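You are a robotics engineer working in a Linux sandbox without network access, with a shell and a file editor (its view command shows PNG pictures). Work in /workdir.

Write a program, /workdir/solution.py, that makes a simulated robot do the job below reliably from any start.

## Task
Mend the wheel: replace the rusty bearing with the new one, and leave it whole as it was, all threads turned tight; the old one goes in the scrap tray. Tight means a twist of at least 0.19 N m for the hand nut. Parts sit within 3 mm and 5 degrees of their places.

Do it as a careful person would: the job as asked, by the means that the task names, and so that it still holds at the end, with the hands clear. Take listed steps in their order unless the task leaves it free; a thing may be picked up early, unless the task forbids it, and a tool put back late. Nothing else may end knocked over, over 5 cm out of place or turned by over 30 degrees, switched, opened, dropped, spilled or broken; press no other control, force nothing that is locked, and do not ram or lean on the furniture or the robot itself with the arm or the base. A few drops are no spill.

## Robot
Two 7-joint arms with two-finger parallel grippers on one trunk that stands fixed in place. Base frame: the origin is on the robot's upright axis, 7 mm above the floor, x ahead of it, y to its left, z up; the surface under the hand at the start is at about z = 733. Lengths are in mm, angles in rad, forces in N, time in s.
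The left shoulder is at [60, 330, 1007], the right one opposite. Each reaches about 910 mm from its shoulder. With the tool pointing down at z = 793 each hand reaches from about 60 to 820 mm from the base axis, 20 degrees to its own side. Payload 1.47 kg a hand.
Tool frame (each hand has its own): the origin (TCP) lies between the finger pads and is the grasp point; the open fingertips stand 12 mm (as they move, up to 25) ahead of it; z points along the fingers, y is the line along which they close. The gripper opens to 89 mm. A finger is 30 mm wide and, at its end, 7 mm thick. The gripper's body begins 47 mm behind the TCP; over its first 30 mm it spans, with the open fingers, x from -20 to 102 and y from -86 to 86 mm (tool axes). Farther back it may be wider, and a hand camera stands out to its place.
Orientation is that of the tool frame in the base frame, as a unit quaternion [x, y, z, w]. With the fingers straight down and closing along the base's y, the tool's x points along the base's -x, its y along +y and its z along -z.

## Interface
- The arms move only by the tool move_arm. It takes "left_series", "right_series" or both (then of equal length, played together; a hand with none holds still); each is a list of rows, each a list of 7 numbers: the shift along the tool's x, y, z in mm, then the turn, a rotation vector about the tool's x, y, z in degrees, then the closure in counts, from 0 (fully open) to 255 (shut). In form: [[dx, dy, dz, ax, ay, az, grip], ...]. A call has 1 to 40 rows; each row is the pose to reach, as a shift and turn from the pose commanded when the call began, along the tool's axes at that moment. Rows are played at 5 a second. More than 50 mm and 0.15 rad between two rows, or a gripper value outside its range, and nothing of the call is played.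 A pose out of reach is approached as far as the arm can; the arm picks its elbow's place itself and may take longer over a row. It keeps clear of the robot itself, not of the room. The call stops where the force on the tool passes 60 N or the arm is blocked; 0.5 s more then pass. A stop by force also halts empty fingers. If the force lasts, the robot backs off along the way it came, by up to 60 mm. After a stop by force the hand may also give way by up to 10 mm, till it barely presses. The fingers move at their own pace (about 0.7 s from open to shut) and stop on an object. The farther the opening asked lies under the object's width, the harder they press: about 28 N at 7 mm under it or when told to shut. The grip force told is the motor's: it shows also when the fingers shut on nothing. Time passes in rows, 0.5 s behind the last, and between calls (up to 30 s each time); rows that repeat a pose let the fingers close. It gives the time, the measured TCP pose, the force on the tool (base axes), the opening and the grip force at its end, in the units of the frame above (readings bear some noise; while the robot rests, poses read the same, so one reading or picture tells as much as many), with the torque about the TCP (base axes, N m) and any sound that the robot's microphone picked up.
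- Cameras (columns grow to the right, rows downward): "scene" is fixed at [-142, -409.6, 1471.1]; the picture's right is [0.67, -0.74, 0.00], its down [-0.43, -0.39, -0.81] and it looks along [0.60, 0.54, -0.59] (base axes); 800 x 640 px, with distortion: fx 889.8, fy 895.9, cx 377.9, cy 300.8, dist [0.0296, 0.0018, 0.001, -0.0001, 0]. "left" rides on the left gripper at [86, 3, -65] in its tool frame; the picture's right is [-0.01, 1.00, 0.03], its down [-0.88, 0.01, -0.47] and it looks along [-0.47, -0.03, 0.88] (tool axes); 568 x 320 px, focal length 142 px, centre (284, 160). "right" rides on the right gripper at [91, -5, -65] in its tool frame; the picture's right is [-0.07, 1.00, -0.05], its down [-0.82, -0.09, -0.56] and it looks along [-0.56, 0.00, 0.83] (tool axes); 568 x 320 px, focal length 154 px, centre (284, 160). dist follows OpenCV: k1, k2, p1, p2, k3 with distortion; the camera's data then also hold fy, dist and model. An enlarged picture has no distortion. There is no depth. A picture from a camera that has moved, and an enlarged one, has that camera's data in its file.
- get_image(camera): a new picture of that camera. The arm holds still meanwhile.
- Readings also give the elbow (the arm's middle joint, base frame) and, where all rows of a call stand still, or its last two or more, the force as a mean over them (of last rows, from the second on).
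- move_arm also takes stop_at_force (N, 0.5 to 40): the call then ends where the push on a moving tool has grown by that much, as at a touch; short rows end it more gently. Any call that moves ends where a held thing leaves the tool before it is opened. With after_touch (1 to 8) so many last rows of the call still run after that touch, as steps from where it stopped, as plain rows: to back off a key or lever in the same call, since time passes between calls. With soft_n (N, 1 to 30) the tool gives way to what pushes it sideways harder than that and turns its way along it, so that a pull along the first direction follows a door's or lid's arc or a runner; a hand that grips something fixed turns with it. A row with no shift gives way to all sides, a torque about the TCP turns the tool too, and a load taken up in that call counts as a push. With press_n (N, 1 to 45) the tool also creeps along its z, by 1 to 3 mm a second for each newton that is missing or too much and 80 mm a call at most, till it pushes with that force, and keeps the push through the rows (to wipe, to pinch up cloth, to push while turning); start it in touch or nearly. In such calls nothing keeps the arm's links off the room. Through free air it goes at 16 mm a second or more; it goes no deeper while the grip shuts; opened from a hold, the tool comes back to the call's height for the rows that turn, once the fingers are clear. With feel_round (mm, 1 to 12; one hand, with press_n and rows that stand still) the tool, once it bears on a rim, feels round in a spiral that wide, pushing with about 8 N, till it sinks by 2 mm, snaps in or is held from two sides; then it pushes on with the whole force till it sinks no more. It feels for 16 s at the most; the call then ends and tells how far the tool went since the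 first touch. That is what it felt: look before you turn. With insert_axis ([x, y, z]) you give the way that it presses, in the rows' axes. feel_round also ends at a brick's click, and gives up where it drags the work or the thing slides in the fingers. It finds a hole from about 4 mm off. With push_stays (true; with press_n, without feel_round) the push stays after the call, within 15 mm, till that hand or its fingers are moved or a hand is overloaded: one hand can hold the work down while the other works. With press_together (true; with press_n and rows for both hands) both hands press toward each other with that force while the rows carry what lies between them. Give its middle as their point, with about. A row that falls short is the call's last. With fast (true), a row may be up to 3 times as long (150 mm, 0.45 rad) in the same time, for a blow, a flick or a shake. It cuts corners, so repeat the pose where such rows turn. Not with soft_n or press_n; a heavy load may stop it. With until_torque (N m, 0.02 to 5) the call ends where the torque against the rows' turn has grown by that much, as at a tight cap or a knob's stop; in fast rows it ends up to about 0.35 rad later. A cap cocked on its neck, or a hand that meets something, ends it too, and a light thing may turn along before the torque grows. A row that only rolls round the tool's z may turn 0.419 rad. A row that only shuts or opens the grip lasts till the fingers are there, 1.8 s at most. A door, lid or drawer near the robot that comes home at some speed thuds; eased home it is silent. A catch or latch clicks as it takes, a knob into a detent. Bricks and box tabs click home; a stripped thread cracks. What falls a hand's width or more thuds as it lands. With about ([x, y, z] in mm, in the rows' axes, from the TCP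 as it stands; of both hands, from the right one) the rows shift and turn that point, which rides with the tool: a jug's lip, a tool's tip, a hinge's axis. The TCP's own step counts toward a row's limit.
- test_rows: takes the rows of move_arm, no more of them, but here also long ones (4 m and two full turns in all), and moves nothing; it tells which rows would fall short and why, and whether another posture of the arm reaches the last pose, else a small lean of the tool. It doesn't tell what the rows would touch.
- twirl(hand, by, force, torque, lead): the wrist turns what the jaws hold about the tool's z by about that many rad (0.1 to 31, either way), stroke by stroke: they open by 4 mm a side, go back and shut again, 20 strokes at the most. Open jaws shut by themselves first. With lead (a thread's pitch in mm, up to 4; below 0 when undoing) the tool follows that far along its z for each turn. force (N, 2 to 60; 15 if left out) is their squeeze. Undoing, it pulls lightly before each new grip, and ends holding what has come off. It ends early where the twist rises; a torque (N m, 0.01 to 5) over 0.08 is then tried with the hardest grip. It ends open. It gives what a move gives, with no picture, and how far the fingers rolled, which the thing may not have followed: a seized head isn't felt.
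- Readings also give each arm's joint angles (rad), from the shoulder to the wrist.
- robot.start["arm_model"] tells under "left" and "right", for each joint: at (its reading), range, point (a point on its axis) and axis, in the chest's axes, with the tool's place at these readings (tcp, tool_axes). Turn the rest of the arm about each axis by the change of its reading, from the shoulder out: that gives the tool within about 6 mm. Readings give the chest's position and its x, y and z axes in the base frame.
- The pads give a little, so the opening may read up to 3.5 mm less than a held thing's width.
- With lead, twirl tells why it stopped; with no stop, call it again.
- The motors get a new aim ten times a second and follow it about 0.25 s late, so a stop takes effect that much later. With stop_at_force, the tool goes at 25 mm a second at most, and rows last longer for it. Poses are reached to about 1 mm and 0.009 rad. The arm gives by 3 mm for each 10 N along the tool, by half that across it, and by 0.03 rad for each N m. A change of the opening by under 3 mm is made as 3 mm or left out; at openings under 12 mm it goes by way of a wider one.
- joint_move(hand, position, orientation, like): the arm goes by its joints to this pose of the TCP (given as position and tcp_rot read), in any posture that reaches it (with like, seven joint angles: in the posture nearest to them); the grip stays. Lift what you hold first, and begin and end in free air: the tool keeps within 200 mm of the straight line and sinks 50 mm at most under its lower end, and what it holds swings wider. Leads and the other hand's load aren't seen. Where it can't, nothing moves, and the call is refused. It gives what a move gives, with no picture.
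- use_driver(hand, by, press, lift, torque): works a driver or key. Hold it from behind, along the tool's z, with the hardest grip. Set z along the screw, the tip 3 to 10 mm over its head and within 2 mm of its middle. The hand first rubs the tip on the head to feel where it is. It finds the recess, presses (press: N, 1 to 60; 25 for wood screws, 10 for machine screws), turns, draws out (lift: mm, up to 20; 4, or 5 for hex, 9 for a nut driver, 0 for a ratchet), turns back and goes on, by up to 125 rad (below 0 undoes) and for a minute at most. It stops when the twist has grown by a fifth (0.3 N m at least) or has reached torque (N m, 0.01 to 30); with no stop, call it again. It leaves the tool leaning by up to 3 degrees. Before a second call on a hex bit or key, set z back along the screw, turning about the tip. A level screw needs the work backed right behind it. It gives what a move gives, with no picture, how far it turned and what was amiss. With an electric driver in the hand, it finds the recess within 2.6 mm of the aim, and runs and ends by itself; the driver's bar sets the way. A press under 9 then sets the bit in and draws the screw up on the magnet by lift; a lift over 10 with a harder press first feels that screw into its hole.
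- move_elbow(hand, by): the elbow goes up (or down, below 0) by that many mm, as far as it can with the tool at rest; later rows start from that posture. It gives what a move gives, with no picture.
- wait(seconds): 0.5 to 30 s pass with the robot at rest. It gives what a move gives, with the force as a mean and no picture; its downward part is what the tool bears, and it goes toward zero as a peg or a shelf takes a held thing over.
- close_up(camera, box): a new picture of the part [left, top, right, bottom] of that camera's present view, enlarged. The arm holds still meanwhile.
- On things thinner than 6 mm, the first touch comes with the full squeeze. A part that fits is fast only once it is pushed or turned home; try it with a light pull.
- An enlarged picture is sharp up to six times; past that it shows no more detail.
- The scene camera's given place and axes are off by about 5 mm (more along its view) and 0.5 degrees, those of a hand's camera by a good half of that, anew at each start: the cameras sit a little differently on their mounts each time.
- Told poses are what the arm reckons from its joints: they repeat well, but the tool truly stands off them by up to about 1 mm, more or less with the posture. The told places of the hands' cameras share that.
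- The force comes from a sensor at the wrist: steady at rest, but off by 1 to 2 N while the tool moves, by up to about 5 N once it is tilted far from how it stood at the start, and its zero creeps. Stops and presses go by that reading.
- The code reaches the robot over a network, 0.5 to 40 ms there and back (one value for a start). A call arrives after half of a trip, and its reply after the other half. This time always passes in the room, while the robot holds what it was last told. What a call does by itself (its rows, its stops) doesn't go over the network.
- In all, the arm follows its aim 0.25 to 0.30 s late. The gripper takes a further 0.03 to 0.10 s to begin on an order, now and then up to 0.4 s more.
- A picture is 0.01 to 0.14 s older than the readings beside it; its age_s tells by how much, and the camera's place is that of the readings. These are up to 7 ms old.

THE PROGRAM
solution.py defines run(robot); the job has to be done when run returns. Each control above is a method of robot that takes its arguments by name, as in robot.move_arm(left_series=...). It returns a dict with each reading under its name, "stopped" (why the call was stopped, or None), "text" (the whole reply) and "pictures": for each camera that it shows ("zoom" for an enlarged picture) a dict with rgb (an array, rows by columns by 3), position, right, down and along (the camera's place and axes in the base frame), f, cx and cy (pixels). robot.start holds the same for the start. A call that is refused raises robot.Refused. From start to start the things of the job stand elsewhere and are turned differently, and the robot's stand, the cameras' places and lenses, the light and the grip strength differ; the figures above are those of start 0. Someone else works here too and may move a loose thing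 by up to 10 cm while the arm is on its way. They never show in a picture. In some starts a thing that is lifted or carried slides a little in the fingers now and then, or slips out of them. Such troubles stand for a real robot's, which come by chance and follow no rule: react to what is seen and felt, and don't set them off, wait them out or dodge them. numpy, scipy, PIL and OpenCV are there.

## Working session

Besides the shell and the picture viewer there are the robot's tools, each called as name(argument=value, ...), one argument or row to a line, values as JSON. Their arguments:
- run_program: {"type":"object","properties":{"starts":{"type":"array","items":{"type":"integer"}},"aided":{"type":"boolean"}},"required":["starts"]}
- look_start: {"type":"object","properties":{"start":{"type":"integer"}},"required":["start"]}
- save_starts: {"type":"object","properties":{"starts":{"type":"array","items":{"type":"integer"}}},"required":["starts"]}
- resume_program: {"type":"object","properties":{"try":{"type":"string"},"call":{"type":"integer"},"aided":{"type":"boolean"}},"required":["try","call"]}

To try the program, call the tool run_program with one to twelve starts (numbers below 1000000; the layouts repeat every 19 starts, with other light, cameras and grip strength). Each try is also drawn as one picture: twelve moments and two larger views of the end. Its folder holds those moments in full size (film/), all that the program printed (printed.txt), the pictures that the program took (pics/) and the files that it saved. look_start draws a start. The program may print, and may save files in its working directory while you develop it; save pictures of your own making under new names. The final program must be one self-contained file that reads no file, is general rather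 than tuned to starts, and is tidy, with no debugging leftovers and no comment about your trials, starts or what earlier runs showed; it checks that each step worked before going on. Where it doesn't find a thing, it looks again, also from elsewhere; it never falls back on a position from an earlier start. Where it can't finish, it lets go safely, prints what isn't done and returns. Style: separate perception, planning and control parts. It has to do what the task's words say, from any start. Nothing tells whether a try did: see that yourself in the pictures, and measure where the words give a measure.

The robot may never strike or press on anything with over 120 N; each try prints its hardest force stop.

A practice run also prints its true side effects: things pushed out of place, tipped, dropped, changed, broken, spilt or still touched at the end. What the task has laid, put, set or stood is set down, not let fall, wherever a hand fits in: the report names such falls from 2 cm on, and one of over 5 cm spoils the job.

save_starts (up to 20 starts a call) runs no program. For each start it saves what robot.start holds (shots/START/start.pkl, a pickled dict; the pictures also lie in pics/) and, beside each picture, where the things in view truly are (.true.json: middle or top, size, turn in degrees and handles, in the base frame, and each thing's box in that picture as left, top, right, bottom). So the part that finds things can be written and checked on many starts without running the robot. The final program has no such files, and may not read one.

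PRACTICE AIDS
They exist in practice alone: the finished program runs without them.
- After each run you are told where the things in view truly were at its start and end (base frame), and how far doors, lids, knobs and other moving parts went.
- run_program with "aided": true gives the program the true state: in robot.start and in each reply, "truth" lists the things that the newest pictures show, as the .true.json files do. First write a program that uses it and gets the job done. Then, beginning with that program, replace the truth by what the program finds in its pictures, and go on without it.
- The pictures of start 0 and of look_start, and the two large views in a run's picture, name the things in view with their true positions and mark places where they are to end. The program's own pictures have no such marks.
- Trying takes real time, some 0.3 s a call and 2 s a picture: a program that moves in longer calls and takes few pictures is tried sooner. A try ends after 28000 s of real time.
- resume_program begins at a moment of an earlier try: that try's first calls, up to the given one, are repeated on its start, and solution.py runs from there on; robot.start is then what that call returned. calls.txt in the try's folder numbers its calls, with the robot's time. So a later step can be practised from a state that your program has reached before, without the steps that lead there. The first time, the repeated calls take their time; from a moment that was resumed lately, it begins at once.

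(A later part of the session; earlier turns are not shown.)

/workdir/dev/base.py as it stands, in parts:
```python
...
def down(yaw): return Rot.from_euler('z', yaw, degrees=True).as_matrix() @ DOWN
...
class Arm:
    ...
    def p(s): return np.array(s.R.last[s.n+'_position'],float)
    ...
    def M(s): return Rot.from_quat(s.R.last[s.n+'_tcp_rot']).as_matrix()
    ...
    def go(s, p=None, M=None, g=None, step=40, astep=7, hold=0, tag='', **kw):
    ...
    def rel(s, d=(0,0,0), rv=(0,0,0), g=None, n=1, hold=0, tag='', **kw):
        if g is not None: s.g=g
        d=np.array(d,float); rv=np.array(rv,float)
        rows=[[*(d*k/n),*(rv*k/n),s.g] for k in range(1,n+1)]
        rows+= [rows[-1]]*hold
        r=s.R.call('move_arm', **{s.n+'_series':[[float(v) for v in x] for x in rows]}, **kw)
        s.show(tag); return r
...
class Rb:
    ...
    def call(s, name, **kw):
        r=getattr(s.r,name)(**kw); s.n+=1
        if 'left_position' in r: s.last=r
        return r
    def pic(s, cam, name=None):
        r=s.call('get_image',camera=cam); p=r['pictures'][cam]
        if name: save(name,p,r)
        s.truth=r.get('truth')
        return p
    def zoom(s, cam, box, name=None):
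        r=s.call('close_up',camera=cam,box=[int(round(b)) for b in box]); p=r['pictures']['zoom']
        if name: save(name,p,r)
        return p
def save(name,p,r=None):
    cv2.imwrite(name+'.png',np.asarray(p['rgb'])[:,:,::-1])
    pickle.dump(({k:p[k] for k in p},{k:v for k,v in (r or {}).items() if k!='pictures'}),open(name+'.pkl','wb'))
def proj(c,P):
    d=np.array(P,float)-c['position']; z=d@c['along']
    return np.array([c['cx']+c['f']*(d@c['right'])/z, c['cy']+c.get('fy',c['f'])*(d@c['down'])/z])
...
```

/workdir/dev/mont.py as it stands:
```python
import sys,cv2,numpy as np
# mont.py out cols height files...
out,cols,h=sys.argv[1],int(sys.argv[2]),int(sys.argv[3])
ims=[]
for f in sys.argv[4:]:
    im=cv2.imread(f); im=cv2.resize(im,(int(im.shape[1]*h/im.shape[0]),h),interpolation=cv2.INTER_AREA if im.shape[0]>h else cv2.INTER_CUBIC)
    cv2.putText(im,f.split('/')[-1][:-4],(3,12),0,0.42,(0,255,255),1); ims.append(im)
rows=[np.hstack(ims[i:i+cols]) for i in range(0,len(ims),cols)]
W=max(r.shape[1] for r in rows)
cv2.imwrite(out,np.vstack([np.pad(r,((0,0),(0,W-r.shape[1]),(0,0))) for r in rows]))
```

```bash
cd /workdir/runs/007_start5 && head -2 printed.txt | cut -c1-200; grep -E "pull|put|lift" printed.txt | sed 's/M=\[[^]]*\]//; s/stop=.*//' | cut -c1-220 ; python3 ../../dev/mont.py /workdir/pics/b.png 4 280 washer0.png s_washer0.png washer1.png s_washer1.png ub0.png s_ub0.png ub1.png s_ub1.png wheel1.png s_wheel1.png bare.png s_bare.png; tail -1 calls.txt
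```

```text
[1]  t=344.1 p=[562.7  68.3 951.6] rv=[-0.12  0.12 44.56] F=[0.  0.3 0.1] M=[-0.04, 0.0, -0.01] o=36.3 ff=28.1 q7=-1.854 stop=None
3.1547908782958984
[4] put t=349.1 p=[530.4 300.1 768.3] rv=[ 0.12 -0.12 45.18] F=[0.3 0.  1.1]  o=36.3 ff=27.9 q7=-2.283 
[15] pull t=359.9 p=[564.5  66.7 878.7] rv=[ 0.    0.   45.39] F=[ 0.1 -0.1  0.2]  o=50.3 ff=27.7 q7=-1.803 
[16] pull t=361.3 p=[564.3  66.6 882.9] rv=[ 0.12  0.   45.39] F=[0.3 0.2 0.2]  o=50.3 ff=28.0 q7=-1.803 
[17] lift t=364.0 p=[564.9  66.6 932.5] rv=[ 0.12  0.   45.39] F=[ 0.1 -0.2  0.2]  o=50.3 ff=27.2 q7=-1.812 
[24] put t=369.6 p=[459.8 299.8 763. ] rv=[ 0.    0.24 44.92] F=[0.  0.3 0.9]  o=50.3 ff=28.6 q7=-2.276 
[35] pull t=379.7 p=[563.8  66.9 874.1] rv=[-0.24  0.24 44.92] F=[-2.1  0.7 -1.1]  o=42.9 ff=28.2 q7=-1.803 
[36] pull t=381.0 p=[564.   66.8 877.7] rv=[-0.12  0.24 45.03] F=[-1.9  2.  -1.7]  o=42.9 ff=27.3 q7=-1.803 
[37] lift t=384.2 p=[564.3  66.6 943.7] rv=[-0.35  0.24 45.03] F=[ 0.2  0.2 -0.7]  o=42.9 ff=28.0 q7=-1.817 
[44] put t=389.7 p=[390.8 300.1 777.5] rv=[-0.24 -0.12 44.77] F=[0.1 0.4 1.1]  o=42.9 ff=27.9 q7=-2.278 
[55] pull t=399.6 p=[564.1  66.8 853.7] rv=[ 0.12  0.   45.28] F=[-0.1  0.1 -1.7]  o=48.8 ff=27.9 q7=-1.787 
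[56] pull t=400.9 p=[563.8  67.2 858.3] rv=[ 0.    0.   45.28] F=[-0.4  0.  -2.2]  o=48.8 ff=28.0 q7=-1.789 
[57] lift t=405.7 p=[563.1  66.7 968.5] rv=[ 0.12  0.   45.28] F=[-0.1  0.  -2.1]  o=48.8 ff=28.2 q7=-1.81 
[64] put t=410.9 p=[370.1 159.8 797.9] rv=[ 0.    0.   44.77] F=[ 0.2  0.2 -2.1]  o=48.8 ff=27.7 q7=-1.876 
163 416.3 s close_up
```

View /workdir/pics/b.png

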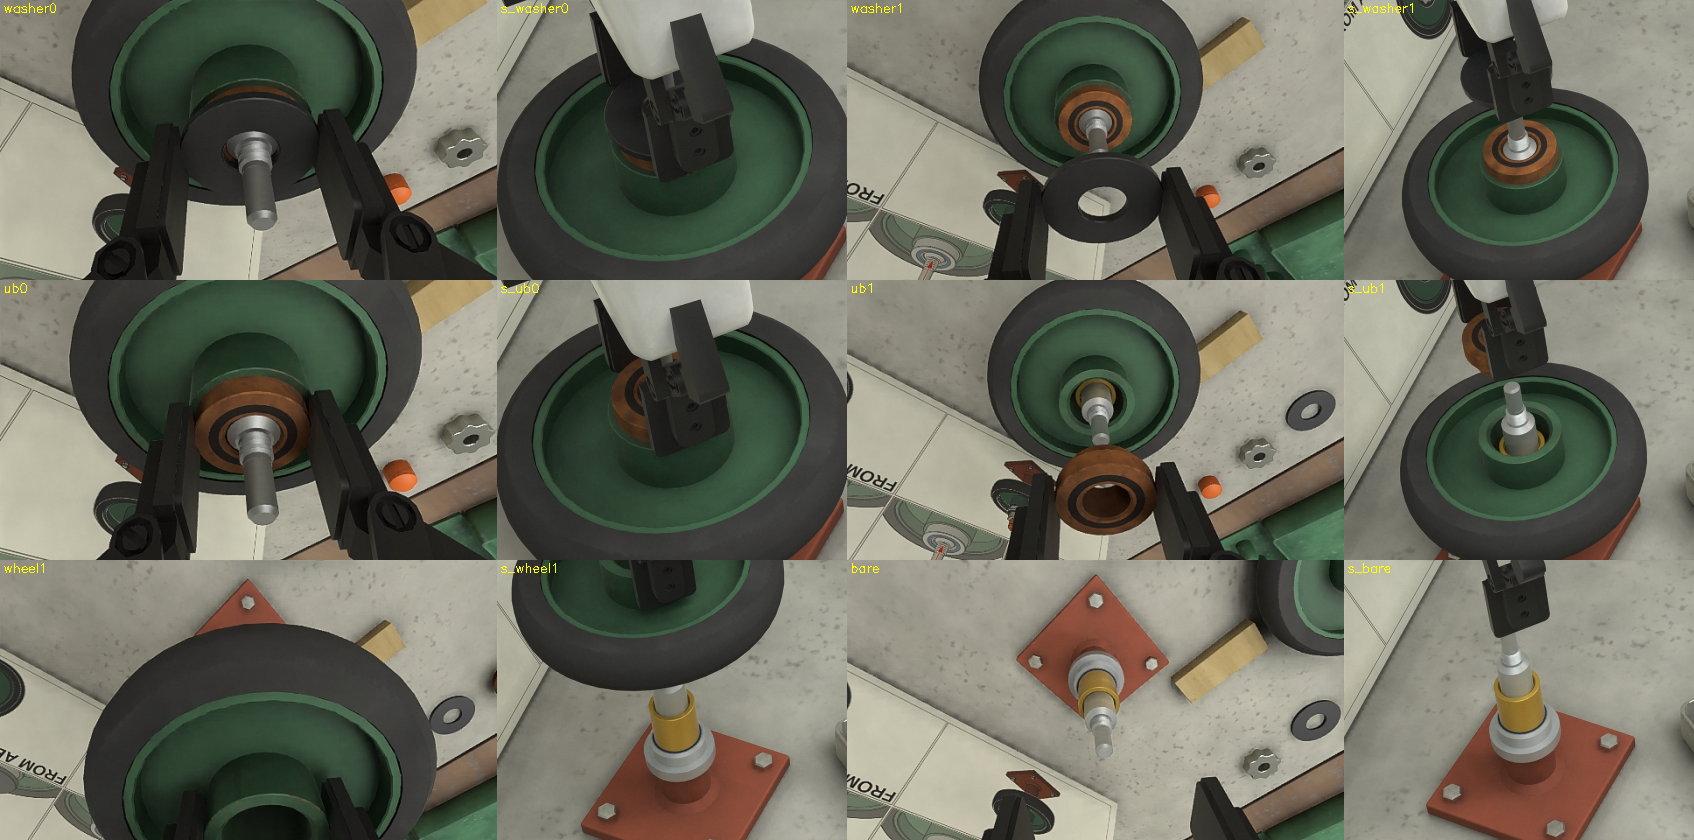

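```bash
cd /workdir && cat >> dev/base.py <<'E'
def ori(h,t=0,r=0):
    return (Rot.from_euler('ZY',[h,-t],degrees=True)*Rot.from_euler('XZ',[180,r],degrees=True)).as_matrix()
def zoom_on(R,cam,P,rad,name=None,c=None):
    c=c or R.pic(cam); u=proj(c,P); z=(np.array(P)-c['position'])@c['along']; h=max(27,c['f']*rad/z*np.linalg.norm(np.array(P)-c['position'])/z)
    H,W=c['rgb'].shape[:2]
    return R.zoom(cam,[max(0,u[0]-h),max(0,u[1]-h),min(W,u[0]+h),min(H,u[1]+h)],name)
E
cat > dev/e6.py <<'E'
def run(robot):
    R=Rb(robot)
    a=R.left; a.g=0
    P={'axle':(564,67,830,75,920),'cap':(600,300,750,22,800),'nut':(531,301,747,28,800),'washer':(459,299,742,32,800),'rusty':(392,301,750,30,810),'wheel':(371,160,770,85,850),'new':(413,-165,750,30,800)}
    R.right.go([330,-400,1100],down(0))
    hs=[-135,-45,45,125]
    for n,(x,y,z,rad,zt) in P.items():
        az=np.degrees(np.arctan2(y-330,x-60))
        a.go([*a.p[:2],930]); a.go([x,y,930],ori(az+hs[0]))
        for i,h in enumerate(hs):
            a.go([x,y,zt+(40 if i%2 else 0)],ori(az+h))
            c=R.pic('left',f'w_{n}{i}')
            zoom_on(R,'left',[x,y,z],rad,f'v_{n}{i}',c)
            if n=='axle':
                zoom_on(R,'left',[x,y,865],28,f'v_peg{i}',c); zoom_on(R,'left',[x,y,810],35,f'v_spacer{i}',c)
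            if n=='cap':
                for sg in(-1,1): zoom_on(R,'left',a.p+a.M@[0,47*sg,2],24,f'v_fing{i}_{sg}',c)
        hs=hs[::-1]
    a.go([*a.p[:2],950]); a.go([480,0,950],ori(-100))
    a.rel(); p=a.p; M=a.M
    rng=np.random.default_rng(0)
    for sz in [40,40,40,0,0,5,5,5,0,1,1,1,0,.3,.3,.3,.3,0]:
        d=rng.normal(size=3)*sz; p=p+M@d; a.rel(d,n=int(np.linalg.norm(d)/40)+1); print('ERR',sz,d,a.p-p)
    r=R.call('test_rows',left_series=[[0,0,0,0,0,-90,0],[-600,0,0,0,0,-90,0]]); print({k:v for k,v in r.items() if k!='truth'})
    r=R.call('test_rows',left_series=[[0,0,0,0,0,-90,0],[600,0,0,0,0,-90,0]]); print({k:v for k,v in r.items() if k!='truth'})
    r=R.call('test_rows',left_series=[[0,0,0,0,0,170,0]]); print({k:v for k,v in r.items() if k!='truth'})
E
cat dev/base.py dev/e6.py > solution.py
```

```text
(no output)
```

resume_program(
  try="007_start5",
  call=163,
  aided=true,
)

```text
start 5: the program ran to its end; ended at 534 s after 139 calls; force stops 0; side effects: none; picture: runs/008_start5/film.png
truly, at the start (base frame, mm): tyred wheel middle [564.0, 67.0, 819.0], turned -95.0 degrees; bearing middle [413.0, -165.0, 750.0], turned 129.0 degrees; thrust washer middle [564.0, 67.0, 856.0], turned -95.0 degrees; hand nut middle [564.0, 67.0, 865.0], turned -95.0 degrees; axle cap middle [564.0, 67.0, 882.0], turned -95.0 degrees; rusty bearing middle [564.0, 67.0, 844.0], turned -95.0 degrees; scrap tray top [409.0, 1.0, 744.0], turned 48.0 degrees; wood block middle [491.0, 156.0, 748.0], turned -96.0 degrees; scrap tray middle [409.0, 1.0, 754.0], turned 48.0 degrees
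truly, at the end (base frame, mm): bearing middle [564.0, 67.0, 794.0], turned -95.0 degrees; brass spacer middle [564.0, 67.0, 819.0], turned -95.0 degrees; tyred wheel middle [371.0, 160.0, 766.0], turned -96.0 degrees; bearing middle [413.0, -165.0, 750.0], turned 129.0 degrees; thrust washer middle [459.0, 299.0, 742.0], turned -95.0 degrees; hand nut middle [531.0, 301.0, 747.0], turned 158.0 degrees; axle cap middle [600.0, 300.0, 750.0], turned -96.0 degrees; rusty bearing middle [392.0, 301.0, 750.0], turned -95.0 degrees; scrap tray top [409.0, 1.0, 744.0], turned 48.0 degrees; scrap tray middle [409.0, 1.0, 754.0], turned 48.0 degrees; wood block middle [491.0, 156.0, 748.0], turned -96.0 degrees; leaflet middle [775.0, 3.0, 888.0], turned -86.0 degrees
 0.01, 0.0] o=88.8 ff=0.0 q7=-1.051 stop=None
ERR 0 [ 0.  0. -0.] [-0.45  0.56 -0.78]
[128]  t=527.7 p=[459.1 -63.2 938.4] rv=[ 0.    0.25 79.77] F=[0.2 0.  0.3] M=[-0.01, 0.03, 0.0] o=88.8 ff=0.0 q7=-1.052 stop=None
ERR 1 [-0.92 -0.46  0.22] [-0.06  0.04 -0.56]
[129]  t=528.5 p=[458.9 -62.3 938.3] rv=[ 0.    0.37 79.77] F=[0.  0.2 0.6] M=[-0.03, 0.01, -0.01] o=88.8 ff=0.0 q7=-1.054 stop=None
ERR 1 [-1.01 -0.21 -0.16] [-0.65 -0.02 -0.81]
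[130]  t=529.3 p=[458.9 -63.3 938.2] rv=[ 0.    0.25 79.77] F=[0.3 0.  0.6] M=[-0.02, 0.05, -0.01] o=88.8 ff=0.1 q7=-1.052 stop=None
ERR 1 [0.54 0.21 0.36] [-0.34 -0.52 -0.56]
[131]  t=530.0 p=[458.9 -63.2 938.2] rv=[ 0.    0.25 79.77] F=[0.1 0.  0.6] M=[-0.01, 0.03, -0.01] o=88.8 ff=0.0 q7=-1.052 stop=None
ERR 0 [-0. -0.  0.] [-0.34 -0.42 -0.56]
[132]  t=530.8 p=[458.9 -63.1 937.3] rv=[ 0.    0.25 79.77] F=[0.  0.1 0.7] M=[-0.02, 0.01, -0.01] o=88.8 ff=0.1 q7=-1.054 stop=None
ERR 0.3 [ 0.45 -0.38  0.45] [-0.63  0.19 -1.  ]
[133]  t=531.5 p=[458.9 -63.  937.3] rv=[ 0.    0.25 79.77] F=[-0.1  0.   0.9] M=[-0.01, -0.01, -0.01] o=88.8 ff=0.0 q7=-1.054 stop=None
ERR 0.3 [0.4  0.23 0.08] [-0.32  0.64 -0.93]
[134]  t=532.3 p=[458.9 -63.  937.4] rv=[ 0.    0.25 79.77] F=[ 0.2 -0.2  0.6] M=[0.02, 0.03, -0.01] o=88.8 ff=0.0 q7=-1.054 stop=None
ERR 0.3 [-0.09  0.44  0.59] [ 0.09  0.48 -0.24]
[135]  t=533.0 p=[457.9 -63.7 937.5] rv=[ 0.    0.37 79.77] F=[0.3 0.  0.8] M=[0.0, 0.05, 0.0] o=88.8 ff=0.0 q7=-1.051 stop=None
ERR 0.3 [0.54 0.39 0.11] [-0.42  0.24 -0.04]
[136]  t=533.8 p=[458.  -63.7 937.5] rv=[ 0.    0.37 79.77] F=[0.2 0.  0.8] M=[-0.01, 0.03, 0.0] o=88.8 ff=0.1 q7=-1.051 stop=None
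ERR 0 [-0. -0.  0.] [-0.32  0.24 -0.04]
{'stopped': None, 'text': 'every row is in reach', 'every row is in reach': '', 'pictures': {}}
{'stopped': None, 'text': 'left hand would fall short: row 2 (row 2: the arm is stretched; short by 391.0 mm and 0.0 rad; no clear posture reaches the last pose from here)', 'left hand would fall short': 'row 2 (row 2: the arm is stretched; short by 391.0 mm and 0.0 rad; no clear posture reaches the last pose from here)', 'pictures': {}}
{'stopped': None, 'text': 'left hand would fall short: row 1 (row 1: joint 7 at its end (1 is at the shoulder); short by 0.0 mm and 0.157 rad; another posture of the arm reaches the last pose)', 'left hand would fall short': 'row 1 (row 1: joint 7 at its end (1 is at the shoulder); short by 0.0 mm and 0.157 rad; another posture of the arm reaches the last pose)', 'pictures': {}}
```

```bash
cd /workdir/runs/008_start5 && grep ERR printed.txt | head -9; python3 ../../dev/mont.py /workdir/pics/b.png 3 300 v_axle0.png v_peg0.png v_spacer0.png v_cap0.png v_nut1.png v_washer0.png v_rusty0.png v_wheel0.png v_new0.png v_fing1_-1.png v_fing1_1.png w_cap1.png; tail -1 calls.txt
```

```text
ERR 40 [ 5.03 -5.28 25.62] [-0.29  0.09  0.51]
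ERR 40 [  4.2  -21.43  14.46] [-0.26 -0.12 -0.06]
ERR 40 [ 52.16  37.88 -28.15] [ 0.15  0.77 -0.79]
ERR 0 [-0. -0.  0.] [-0.15 -0.13 -0.49]
ERR 0 [-0. -0. -0.] [-0.15 -0.13 -0.49]
ERR 5 [-3.66 -2.72 -1.58] [ 0.11  0.45 -1.15]
ERR 5 [ 2.06  5.21 -0.64] [-0.59 -0.56 -0.32]
ERR 5 [ 6.83 -3.33  1.76] [ 0.05  0.76 -0.38]
ERR 0 [ 0.  0. -0.] [-0.45  0.56 -0.78]
302 533.8 s test_rows
```

View /workdir/pics/b.png

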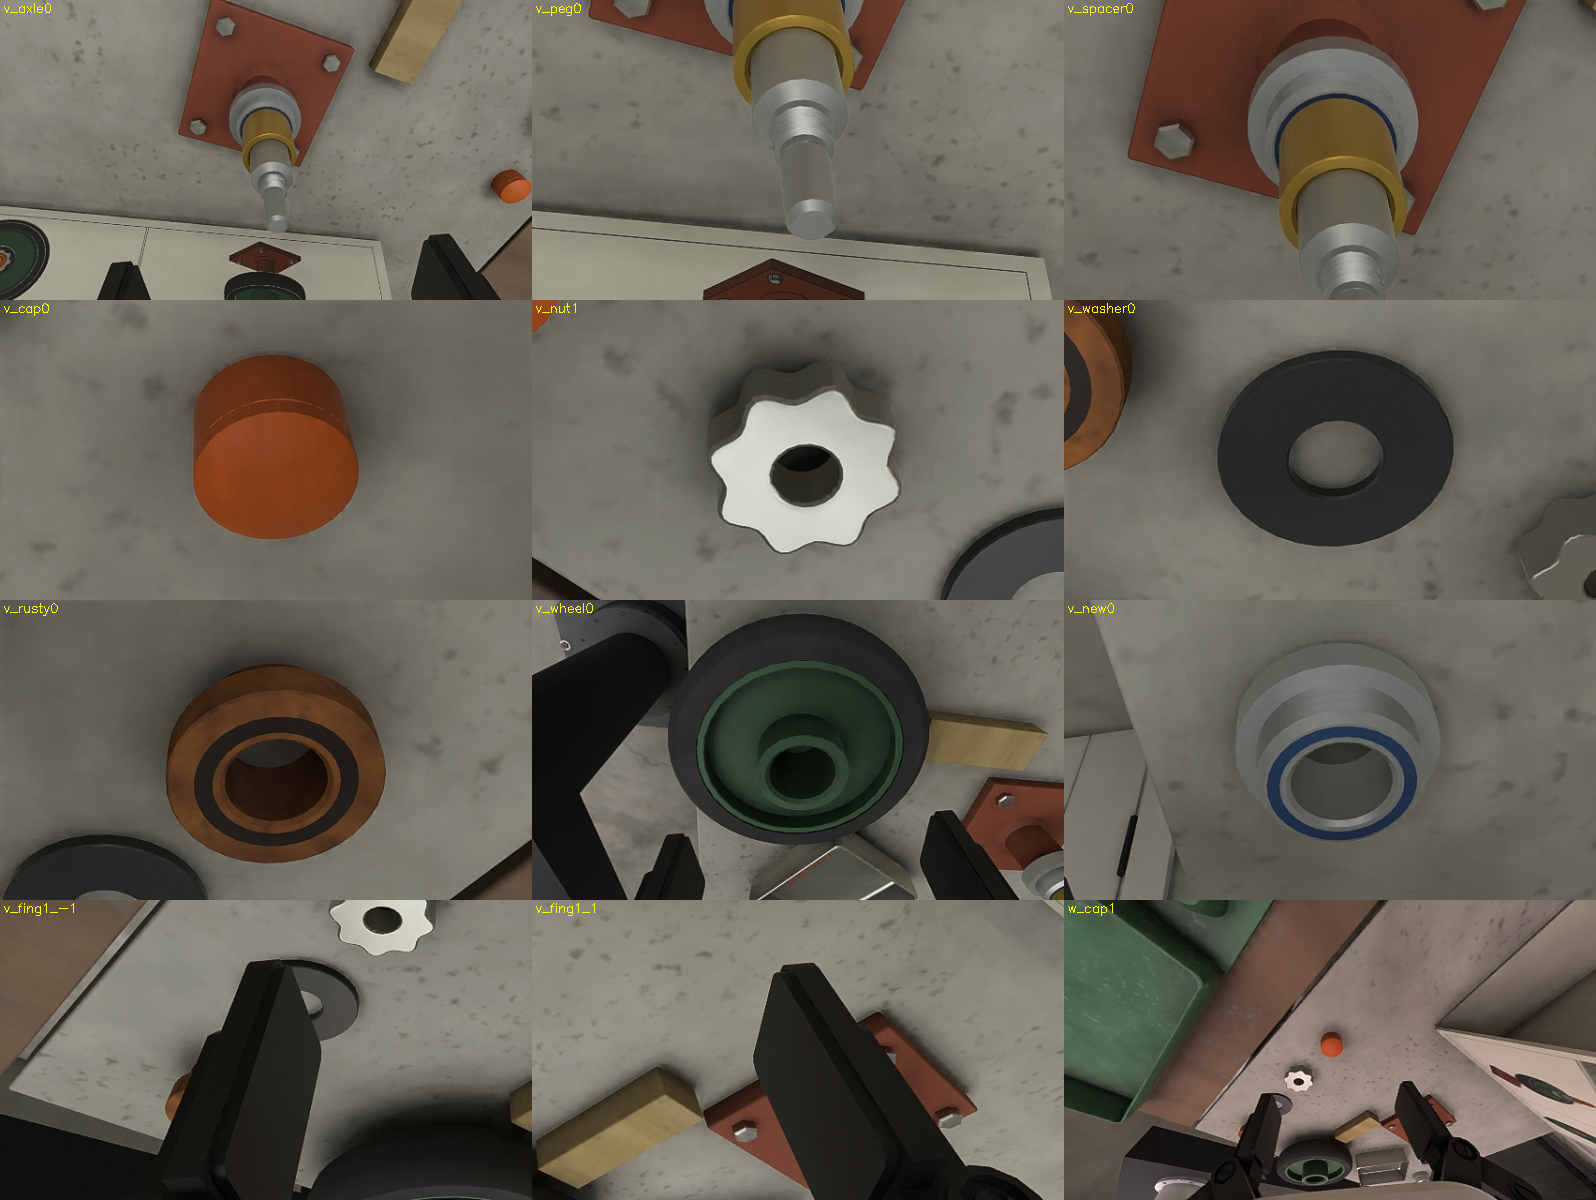

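```bash
mkdir -p /workdir/src && cd /workdir && cat > src/00_head.py <<'E'
"""Mend the cart wheel: take the axle's stack apart, swap the rusty bearing, build it up again.

Lengths are in mm and angles in degrees. The file has four parts: perception (pictures to
poses), planning (grips, free places and paths), control (arm motion) and the job itself.
"""
import itertools
from dataclasses import dataclass, replace

import cv2
import numpy as np
from scipy import ndimage
from scipy.optimize import least_squares
from scipy.spatial.transform import Rotation

UP = np.array([0.0, 0.0, 1.0])
FULL_OPENING = 88.8


class Trouble(Exception):
    """A step did not work."""


def unit(v):
    return v / (np.linalg.norm(v, axis=-1, keepdims=True) + 1e-12)


def wrap(angle, period=360.0):
    return (angle + period / 2) % period - period / 2


def turn(vector):
    """Rotation matrix of a rotation vector."""
    return Rotation.from_rotvec(np.asarray(vector, float), degrees=True).as_matrix()


def bearing_of(v):
    return float(np.degrees(np.arctan2(v[1], v[0])))


def tip_reach(opening):
    """How far the fingertips stand ahead of the TCP at this opening."""
    return float(np.interp(opening, [0, 19, 30, 40, 50.7, 60.7, 74.7, 88.8],
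                           [24.5, 25, 24.8, 24, 22.6, 20.6, 17.1, 12]))


@dataclass(frozen=True)
class Frame:
    """A rigid pose: origin p, and axes as the columns of R."""
    p: np.ndarray
    R: np.ndarray

    def __matmul__(self, other):
        return Frame(self.p + self.R @ other.p, self.R @ other.R)

    def inverse(self):
        return Frame(-self.R.T @ self.p, self.R.T)

    def outer(self, points):
        return np.asarray(points, float) @ self.R.T + self.p

    def inner(self, points):
        return (np.asarray(points, float) - self.p) @ self.R

    def shifted(self, by):
        return Frame(self.p + by, self.R)


def upright(x, y, z):
    return Frame(np.array([x, y, z], float), np.eye(3))


E
cat > dev/calib.py <<'E'
import sys,pickle,glob; sys.path.insert(0,'/workdir/dev')
exec(open('/workdir/src/00_head.py').read())
np.set_printoptions(precision=2,suppress=True,linewidth=160)
D='/workdir/runs/008_start5/'
class V:
    def __init__(s,f,D=D):
        c,r=pickle.load(open(D+f+'.pkl','rb')); s.c=c; s.r=r
        s.rgb=c['rgb']; s.lab=cv2.GaussianBlur(cv2.cvtColor(c['rgb'].astype(np.float32)/255,cv2.COLOR_RGB2Lab),(0,0),0.8)
        s.F=Frame(np.array(c['position']),np.column_stack([c['right'],c['down'],c['along']]))
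    def cam(s,m): return s.F@Frame(m[:3],turn(m[3:6]))
    def proj(s,P,m):
        q=s.cam(m).inner(P); return q[...,:2]/q[...,2:]*s.c['f']+[s.c['cx']-.5,s.c['cy']-.5]
    def samp(s,uv): 
        sh=uv.shape[:-1]; uv=uv.reshape(-1,sh[-1],2).astype(np.float32)
        return cv2.remap(s.lab,uv[...,0],uv[...,1],cv2.INTER_LINEAR,borderMode=cv2.BORDER_REPLICATE).reshape(*sh,3)
ph=np.linspace(0,2*np.pi,90,endpoint=False)
def circ(c,r,z,ph=ph): return np.stack([c[0]+r*np.cos(ph),c[1]+r*np.sin(ph),z+0*ph],-1)
def search(v,P,P2,m,w):
    uv=v.proj(P,m); t=unit(v.proj(P2,m)-uv); n=np.stack([t[:,1],-t[:,0]],1)
    px=v.c['f']/np.median(v.cam(m).inner(P)[:,2])
    k=np.arange(-int(w*px*2+2),int(w*px*2+2)+1)*.5
    q=uv[:,None]+n[:,None]*k[None,:,None]
    g=np.linalg.norm(v.samp(q+n[:,None]*.7)-v.samp(q-n[:,None]*.7),axis=-1)
    i=g.argmax(1); ok=(i>0)&(i<len(k)-1)&(g.max(1)>1.5)
    return q[np.arange(len(i)),i],n,ok
if __name__=='__main__':
    print(V('v_cap0').r.keys())
    T=740.2
    items={'rusty':([392,301],[(16.3,759.9)]),'new':([413,-165],[(15,759.9)]),'nut':([531,301],[(6.8,753)]),'wheel':([371,160],[(55.5,783)])}
    views={n:[V(f'v_{n}{i}') for i in range(4)] for n in items}
    # initial mount from coarse centre search
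    obs=[]
    for n,(c,cs) in items.items():
        if n=='wheel': continue
        for v in views[n]:
            best=None
            for dx in np.arange(-7,7.1,.5):
                for dy in np.arange(-7,7.1,.5):
                    r,z=cs[0]; cc=[c[0]+dx,c[1]+dy]; m=np.zeros(6)
                    g=np.sqrt(np.linalg.norm(v.samp(v.proj(circ(cc,r+.6,z),m)[None])-v.samp(v.proj(circ(cc,r-.6,z),m)[None]),axis=-1)).mean()
                    if best is None or g>best[0]: best=(g,cc)
            obs.append((n,v,v.proj(np.array([*best[1],z]),m),z)); print(n,best)
    names=list(items)
    x=np.r_[np.zeros(6),np.concatenate([[*items[n][0],*items[n][1][0]] for n in names])]
    def r0(x): return np.concatenate([v.proj(np.array([*x[6+4*names.index(n):8+4*names.index(n)],z]),x)-uv for n,v,uv,z in obs]+[x[3:6]*5])
    x=least_squares(r0,x).x; print(x)
    for w in [1.2,1,.7,.5,.4,.4]:
        E=[]
        for j,n in enumerate(names):
            p=x[6+4*j:10+4*j]
            for v in views[n]: E.append((j,v,*search(v,circ(p,p[2],p[3]),circ(p,p[2],p[3],ph+.01),x,w*(2 if n=='wheel' else 1))))
        def res(x):
            o=[]
            for j,v,q,nn,ok in E:
                p=x[6+4*j:10+4*j]; o.append((((v.proj(circ(p,p[2],p[3]),x)-q)*nn).sum(1))[ok])
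            return np.concatenate(o+[[(x[9]-759.9)*30,(x[13]-759.9)*30]])
        s=least_squares(res,x,loss='soft_l1'); x=s.x; print(w,x[:6],x[6:],np.median(abs(s.fun)))
    print([ (j,round(float(np.median(abs((((v.proj(circ(x[6+4*j:],x[8+4*j],x[9+4*j]),x)-q)*nn).sum(1))[ok]))),2)) for j,v,q,nn,ok in E])
    np.save('/workdir/dev/x.npy',x)
E
python3 dev/calib.py
```

```text
dict_keys(['stopped', 'text', '5.92 times; it has an f, cx and cy of its own', 'truth'])
rusty (np.float32(3.7550392), [np.float64(391.5), np.float64(302.5)])
rusty (np.float32(4.8600254), [np.float64(389.0), np.float64(301.5)])
rusty (np.float32(3.9257443), [np.float64(390.5), np.float64(298.5)])
rusty (np.float32(4.789612), [np.float64(393.5), np.float64(298.5)])
new (np.float32(4.591843), [np.float64(414.5), np.float64(-164.0)])
new (np.float32(4.9902635), [np.float64(412.0), np.float64(-162.0)])
new (np.float32(4.9084806), [np.float64(411.0), np.float64(-165.5)])
new (np.float32(4.9221444), [np.float64(413.0), np.float64(-167.0)])
nut (np.float32(4.117865), [np.float64(531.5), np.float64(302.5)])
nut (np.float32(7.892564), [np.float64(529.0), np.float64(301.5)])
nut (np.float32(7.6202188), [np.float64(530.5), np.float64(299.0)])
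nut (np.float32(4.3180513), [np.float64(533.0), np.float64(299.5)])
[   -1.34    -1.78    -4.76    -0.01     0.04     0.04   391.15   300.37 -3964.53 12061.14   412.7   -164.62    15.     759.9    531.03   300.73     6.8
   753.     371.     160.      55.5    783.  ]
1.2 [ 1.23 -1.65 -3.77  0.07 -0.83  1.12] [  392.03   300.74 -3965.98   759.9    412.5   -164.53    14.8    759.9    531.22   300.71     6.82   752.68   371.06   160.06    56.06   779.07] 0.4770601607189014
1 [ 1.06 -1.47 -3.53  0.13 -0.77  1.01] [45737.73 11004.36  4411.92   759.9    412.5   -164.52    14.78   759.9    531.22   300.71     6.8    752.68   371.01   160.07    56.06   778.92] 0.4788450684061983
0.7 [ 0.71 -1.47 -3.59  0.13 -0.66  0.84] [246322.69 -63239.42 -50048.25    759.9     412.5    -164.53     14.78    759.9     531.22    300.71      6.8     752.68    371.02    160.06     56.08
    778.96] 0.491259778752158
0.5 [ 0.76 -1.5  -3.6   0.12 -0.68  0.86] [ 310766.91 -268525.38  132039.19     759.9      412.5     -164.53      14.79     759.9      531.22     300.71       6.81     752.68     371.03     160.07
      56.07     778.96] 0.49799971422471756
0.4 [ 0.49 -1.44 -3.61  0.14 -0.59  0.71] [ 1010402.94 -1152818.73   294380.19      759.9       412.49     -164.53       14.79      759.9       531.22      300.7         6.82      752.64      371.02
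      160.07       56.08      778.95] 0.49678370354008117
0.4 [-0.22 -1.35 -3.64  0.17 -0.36  0.34] [ 13557807.13 -10559836.77   3707323.47       759.9        412.49      -164.53        14.79       759.9        531.21       300.68         6.83       752.62
       371.02       160.07        56.1        778.94] 0.5005985460727563
[(0, 0.0), (0, nan), (0, nan), (0, nan), (1, 0.04), (1, 0.03), (1, 0.49), (1, 0.51), (2, 1.23), (2, 1.03), (2, 0.98), (2, 1.1), (3, 0.5), (3, 0.47), (3, 0.02), (3, 0.49)]
numpy/_core/fromnumeric.py:3860: RuntimeWarning: Mean of empty slice.
  return _methods._mean(a, axis=axis, dtype=dtype,
numpy/_core/_methods.py:144: RuntimeWarning: invalid value encountered in scalar divide
  ret = ret.dtype.type(ret / rcount)
```

```bash
cd /workdir && sed -i 's/x=least_squares(r0,x).x; print(x)/x0=x.copy(); x=least_squares(lambda x:np.r_[r0(x),(x-x0)*.01],x).x; print(x)/; s/\[\[(x\[9\]-759.9)\*30,(x\[13\]-759.9)\*30\]\]/[[(x[9]-759.9)*30,(x[13]-759.9)*30]*5,x[3:6]*10]/' dev/calib.py && python3 dev/calib.py | tail -3
cat > dev/prof.py <<'E'
from calib import *
x=np.load('/workdir/dev/x.npy'); m=x[:6]; T=740.2
def heat(views,c,rs,zs):
    H=[]
    for v in views:
        gx=cv2.Sobel(v.lab,cv2.CV_32F,1,0)/8; gy=cv2.Sobel(v.lab,cv2.CV_32F,0,1)/8
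        out=[]
        for z in zs:
            P=np.stack([circ(c,r,z) for r in rs]); P2=np.stack([circ(c,r,z,ph+.01) for r in rs])
            uv=v.proj(P,m).astype(np.float32); t=unit(v.proj(P2,m)-uv)
            a=cv2.remap(gx,uv[...,0],uv[...,1],1); b=cv2.remap(gy,uv[...,0],uv[...,1],1)
            gn=np.linalg.norm(a*t[...,1:]-b*t[...,:1],axis=-1); gt=np.linalg.norm(a*t[...,:1]+b*t[...,1:],axis=-1)
            out.append(np.tanh(np.maximum(gn-2*gt,0)/2).mean(1))
        H.append(out)
    return np.mean(H,0)
from scipy.ndimage import maximum_filter
for n,c,R,z0,z1,st in [('rusty',x[6:8],24,-1,22,.15),('new',x[10:12],24,-1,22,.15),('nut',x[14:16],22,-1,15,.15),('wheel',x[18:20],78,10,55,.3),('washer',None,28,-2,7,.15),('cap',None,15,-1,22,.15),('spacer',None,24,40,100,.2),('peg',None,16,85,150,.2)]:
    vs=[V(f'v_{n}{i}') for i in range(4)]
    if c is None:
        c0,rr,zz={'washer':([459,299],np.arange(25,26.3,.2),[743.7,744.1]),'cap':([600,300],np.arange(12.3,13.2,.2),[740.3,757,756]),'spacer':([564,67],np.arange(13.4,14.4,.2),[833,833.5]),'peg':([564,67],None,None)}[n]
        if n=='peg': c=cs
        else:
            c=max(([c0[0]+a,c0[1]+b] for a in np.arange(-1,1.01,.2) for b in np.arange(-1,1.01,.2)),key=lambda c:heat(vs,c,rr,zz).max()); cs=c
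    rs=np.arange(2,R,st); zs=T+np.arange(z0,z1,st)
    H=heat(vs,c,rs,zs); pk=np.argwhere((H==maximum_filter(H,7)))
    pk=sorted(pk,key=lambda p:-H[tuple(p)])[:12]
    print(n,np.round(c,2),' '.join(f'({rs[j]/.987:.1f},{(zs[i]-T)/.987:.1f}):{H[i,j]:.2f}' for i,j in pk))
E
cd dev; python3 prof.py
```

```text
0.4 [-1.08 -1.55 -4.52  0.1  -0.07  0.04] [ 391.33  300.4    16.15  759.88  412.49 -164.54   14.88  759.92  531.21  300.69    6.87  752.67  371.03  160.06   56.39  778.96] 0.5137326973372532
0.4 [-1.08 -1.54 -4.55  0.11 -0.08  0.04] [ 391.33  300.4    16.15  759.88  412.49 -164.54   14.88  759.92  531.22  300.69    6.88  752.66  371.03  160.06   56.4   778.94] 0.5085398342127209
[(0, 1.03), (0, 0.51), (0, 0.51), (0, 0.99), (1, 0.5), (1, 0.02), (1, 0.51), (1, 0.52), (2, 1.07), (2, 1.45), (2, 0.96), (2, 1.04), (3, 0.49), (3, 0.25), (3, 0.03), (3, 0.5)]
rusty [391.33 300.4 ] (16.3,20.0):0.97 (12.7,20.0):0.97 (10.4,18.7):0.93 (21.8,19.2):0.86 (11.1,20.1):0.67 (11.9,21.3):0.67 (11.3,17.2):0.65 (14.8,17.1):0.53 (22.1,11.4):0.52 (21.8,10.7):0.52 (13.4,14.8):0.41 (14.2,22.2):0.40
new [ 412.49 -164.54] (12.5,20.0):1.00 (15.1,20.0):1.00 (10.4,18.9):0.96 (11.3,20.0):0.83 (11.9,21.2):0.82 (21.9,9.2):0.68 (13.7,22.1):0.67 (13.9,17.5):0.64 (17.4,17.8):0.62 (16.0,15.1):0.39 (17.7,15.6):0.33 (9.3,2.5):0.32
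nut [531.22 300.69] (6.9,12.7):0.86 (6.1,1.1):0.25 (2.9,6.4):0.21 (16.0,12.5):0.17 (19.7,-1.0):0.16 (13.1,2.5):0.16 (13.4,4.0):0.15 (12.4,5.4):0.15 (17.5,15.1):0.14 (18.7,13.0):0.14 (13.7,4.9):0.14 (19.2,12.2):0.14
wheel [371.03 160.06] (57.0,39.3):0.99 (17.8,49.9):0.99 (53.7,38.1):0.96 (56.4,34.4):0.81 (19.7,52.4):0.80 (54.3,26.5):0.78 (74.4,34.1):0.78 (24.5,52.1):0.77 (54.9,43.0):0.74 (52.2,29.9):0.67 (21.5,44.5):0.57 (68.6,40.8):0.53
washer [459.  299.2] (25.7,3.6):0.82 (10.8,3.9):0.72 (26.6,2.1):0.67 (9.6,1.5):0.62 (9.0,0.6):0.51 (8.6,2.7):0.31 (2.9,-2.0):0.01 (2.0,-1.4):0.01 (16.9,1.3):0.01 (20.0,1.3):0.01 (17.4,-2.0):0.01 (21.8,-0.1):0.01
cap [600.2 299.6] (12.8,15.9):0.80 (13.0,0.7):0.43 (13.1,4.3):0.17 (9.9,10.4):0.17 (10.7,11.6):0.17 (13.1,8.6):0.16 (13.1,6.9):0.15 (11.6,9.6):0.12 (10.5,8.1):0.11 (3.9,-0.4):0.10 (3.5,-1.0):0.10 (8.9,4.9):0.08
spacer [564.   67.4] (21.9,54.1):0.73 (13.8,93.8):0.66 (11.3,94.6):0.61 (15.2,65.0):0.59 (14.2,66.5):0.57 (10.1,92.2):0.56 (22.3,47.2):0.54 (15.2,68.9):0.52 (17.4,63.2):0.41 (12.8,98.5):0.40 (16.6,72.3):0.38 (11.3,55.7):0.37
peg [564.   67.4] (13.8,93.8):0.66 (3.4,145.9):0.65 (11.3,94.6):0.62 (4.7,144.3):0.58 (10.3,92.4):0.56 (9.9,113.9):0.52 (6.9,116.9):0.43 (12.8,98.5):0.41 (5.9,117.7):0.40 (12.2,90.0):0.35 (4.7,125.4):0.32 (7.7,87.1):0.29
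```

```bash
cd /workdir/dev && cat > fing.py <<'E'
from calib import *
x=np.load('x.npy'); m=x[:6]
ims=[]
for i,sg in [(3,-1),(3,1)]:
    w=V(f'w_cap{i}'); tool=Frame(np.array(w.r['left_position']),Rotation.from_quat(w.r['left_tcp_rot']).as_matrix())
    v=V(f'v_fing{i}_{sg}')
    print((tool.inverse()@v.cam(m)).p,(tool.inverse()@v.F).p)
    im=cv2.resize(((v.rgb/255.)**.55*255).astype(np.uint8),None,fx=2.5,fy=2.5,interpolation=cv2.INTER_CUBIC)
    def L(a,b,col=(255,0,0)):
        uv=(v.proj(tool.outer([a,b]),m)+.5)*2.5-.5; cv2.line(im,*[tuple((u*16).round().astype(int)) for u in uv],col,1,cv2.LINE_AA,4)
    y0=44.4*sg;y1=51.4*sg
    L([15,y0,12],[15,y1,12]);L([15,y0,12],[-15,y0,12]);L([-15,y0,12],[-15,y0,-25]);L([15,y1,12],[15,y1,-25]);L([15,y0,12],[15,y0,-25],(0,255,0))
    ims.append(im[:,300:1100])
cv2.imwrite('/workdir/pics/b.png',np.hstack(ims)[:,:,::-1])
# nut outline
v=V('v_nut1'); ph2=np.radians(np.arange(0,360,1.5)); rs=np.arange(12,23,.05)
I=v.samp(v.proj(np.stack([circ(x[14:16],r,752.8,ph2) for r in rs],1),m))[...,0]
r=rs[np.diff(I,axis=1).argmin(1)]/.987; print(r.reshape(8,30).mean(0)); print(abs(np.fft.rfft(r)[[0,8,16,24]])/120)
E
python3 fing.py
```

```text
Traceback (most recent call last):
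  File "/workdir/dev/fing.py", line 5, in <module>
    w=V(f'w_cap{i}'); tool=Frame(np.array(w.r['left_position']),Rotation.from_quat(w.r['left_tcp_rot']).as_matrix())
                                          ~~~^^^^^^^^^^^^^^^^^
KeyError: 'left_position'
```

View /workdir/pics/b.png

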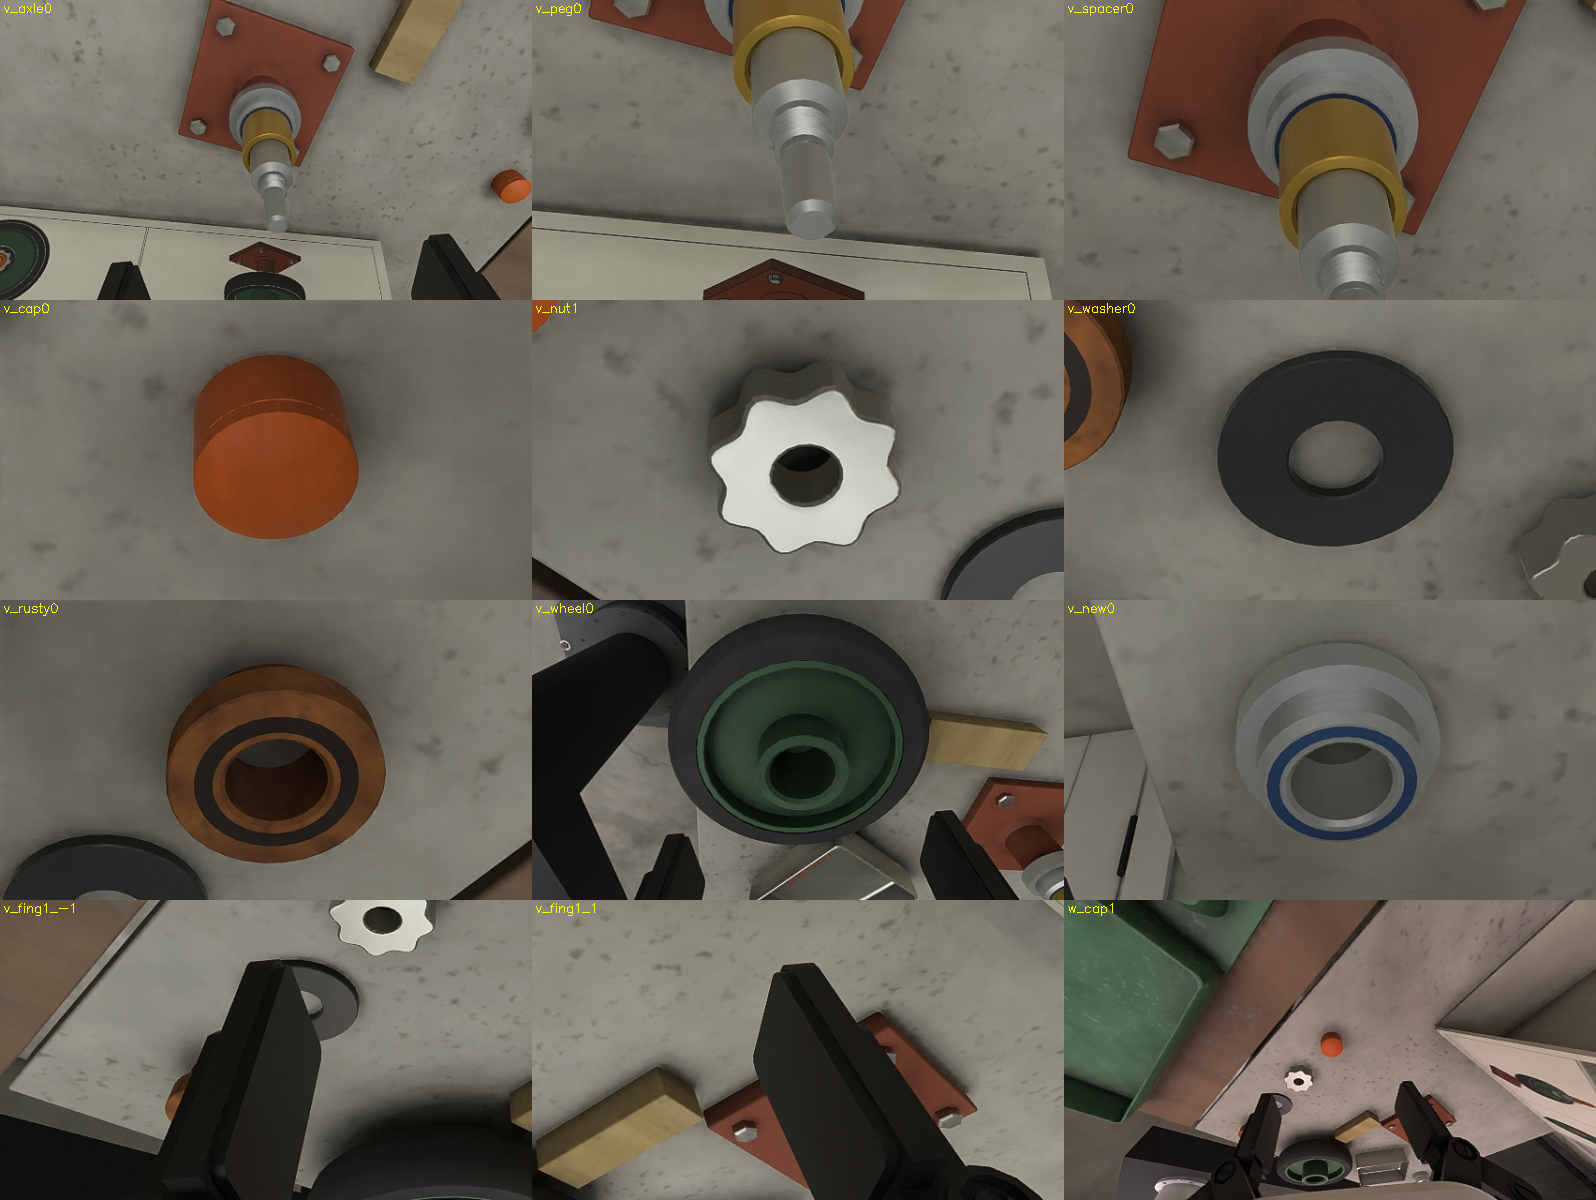

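```bash
cd /workdir/dev && python3 - <<'E'
s=open('fing.py').read()
s=s.replace("tool=Frame(np.array(w.r['left_position']),Rotation.from_quat(w.r['left_tcp_rot']).as_matrix())","""st=pickle.load(open('/workdir/shots/5/start.pkl','rb')); c=st['pictures']['left']
    mt=Frame(np.array(st['left_position']),Rotation.from_quat(st['left_tcp_rot']).as_matrix()).inverse()@Frame(c['position'],np.column_stack([c['right'],c['down'],c['along']])); tool=w.F@mt.inverse()""").replace('2.5','1.8').replace('300:1100','250:800')
open('fing.py','w').write(s)
E
python3 fing.py
```

```text
[ 96.41  -3.74 -66.  ] [ 92.55  -2.73 -63.12]
[ 96.41  -3.74 -66.  ] [ 92.55  -2.73 -63.12]
[15.77 15.81 15.87 16.05 16.2  16.43 16.7  16.98 17.33 17.68 17.93 18.27 18.57 18.71 18.88 18.97 18.89 18.74 18.6  18.3  18.   17.77 17.46 17.04 16.79 16.5
 16.27 16.1  16.03 15.85]
[34.57  1.55  0.09  0.01]
```

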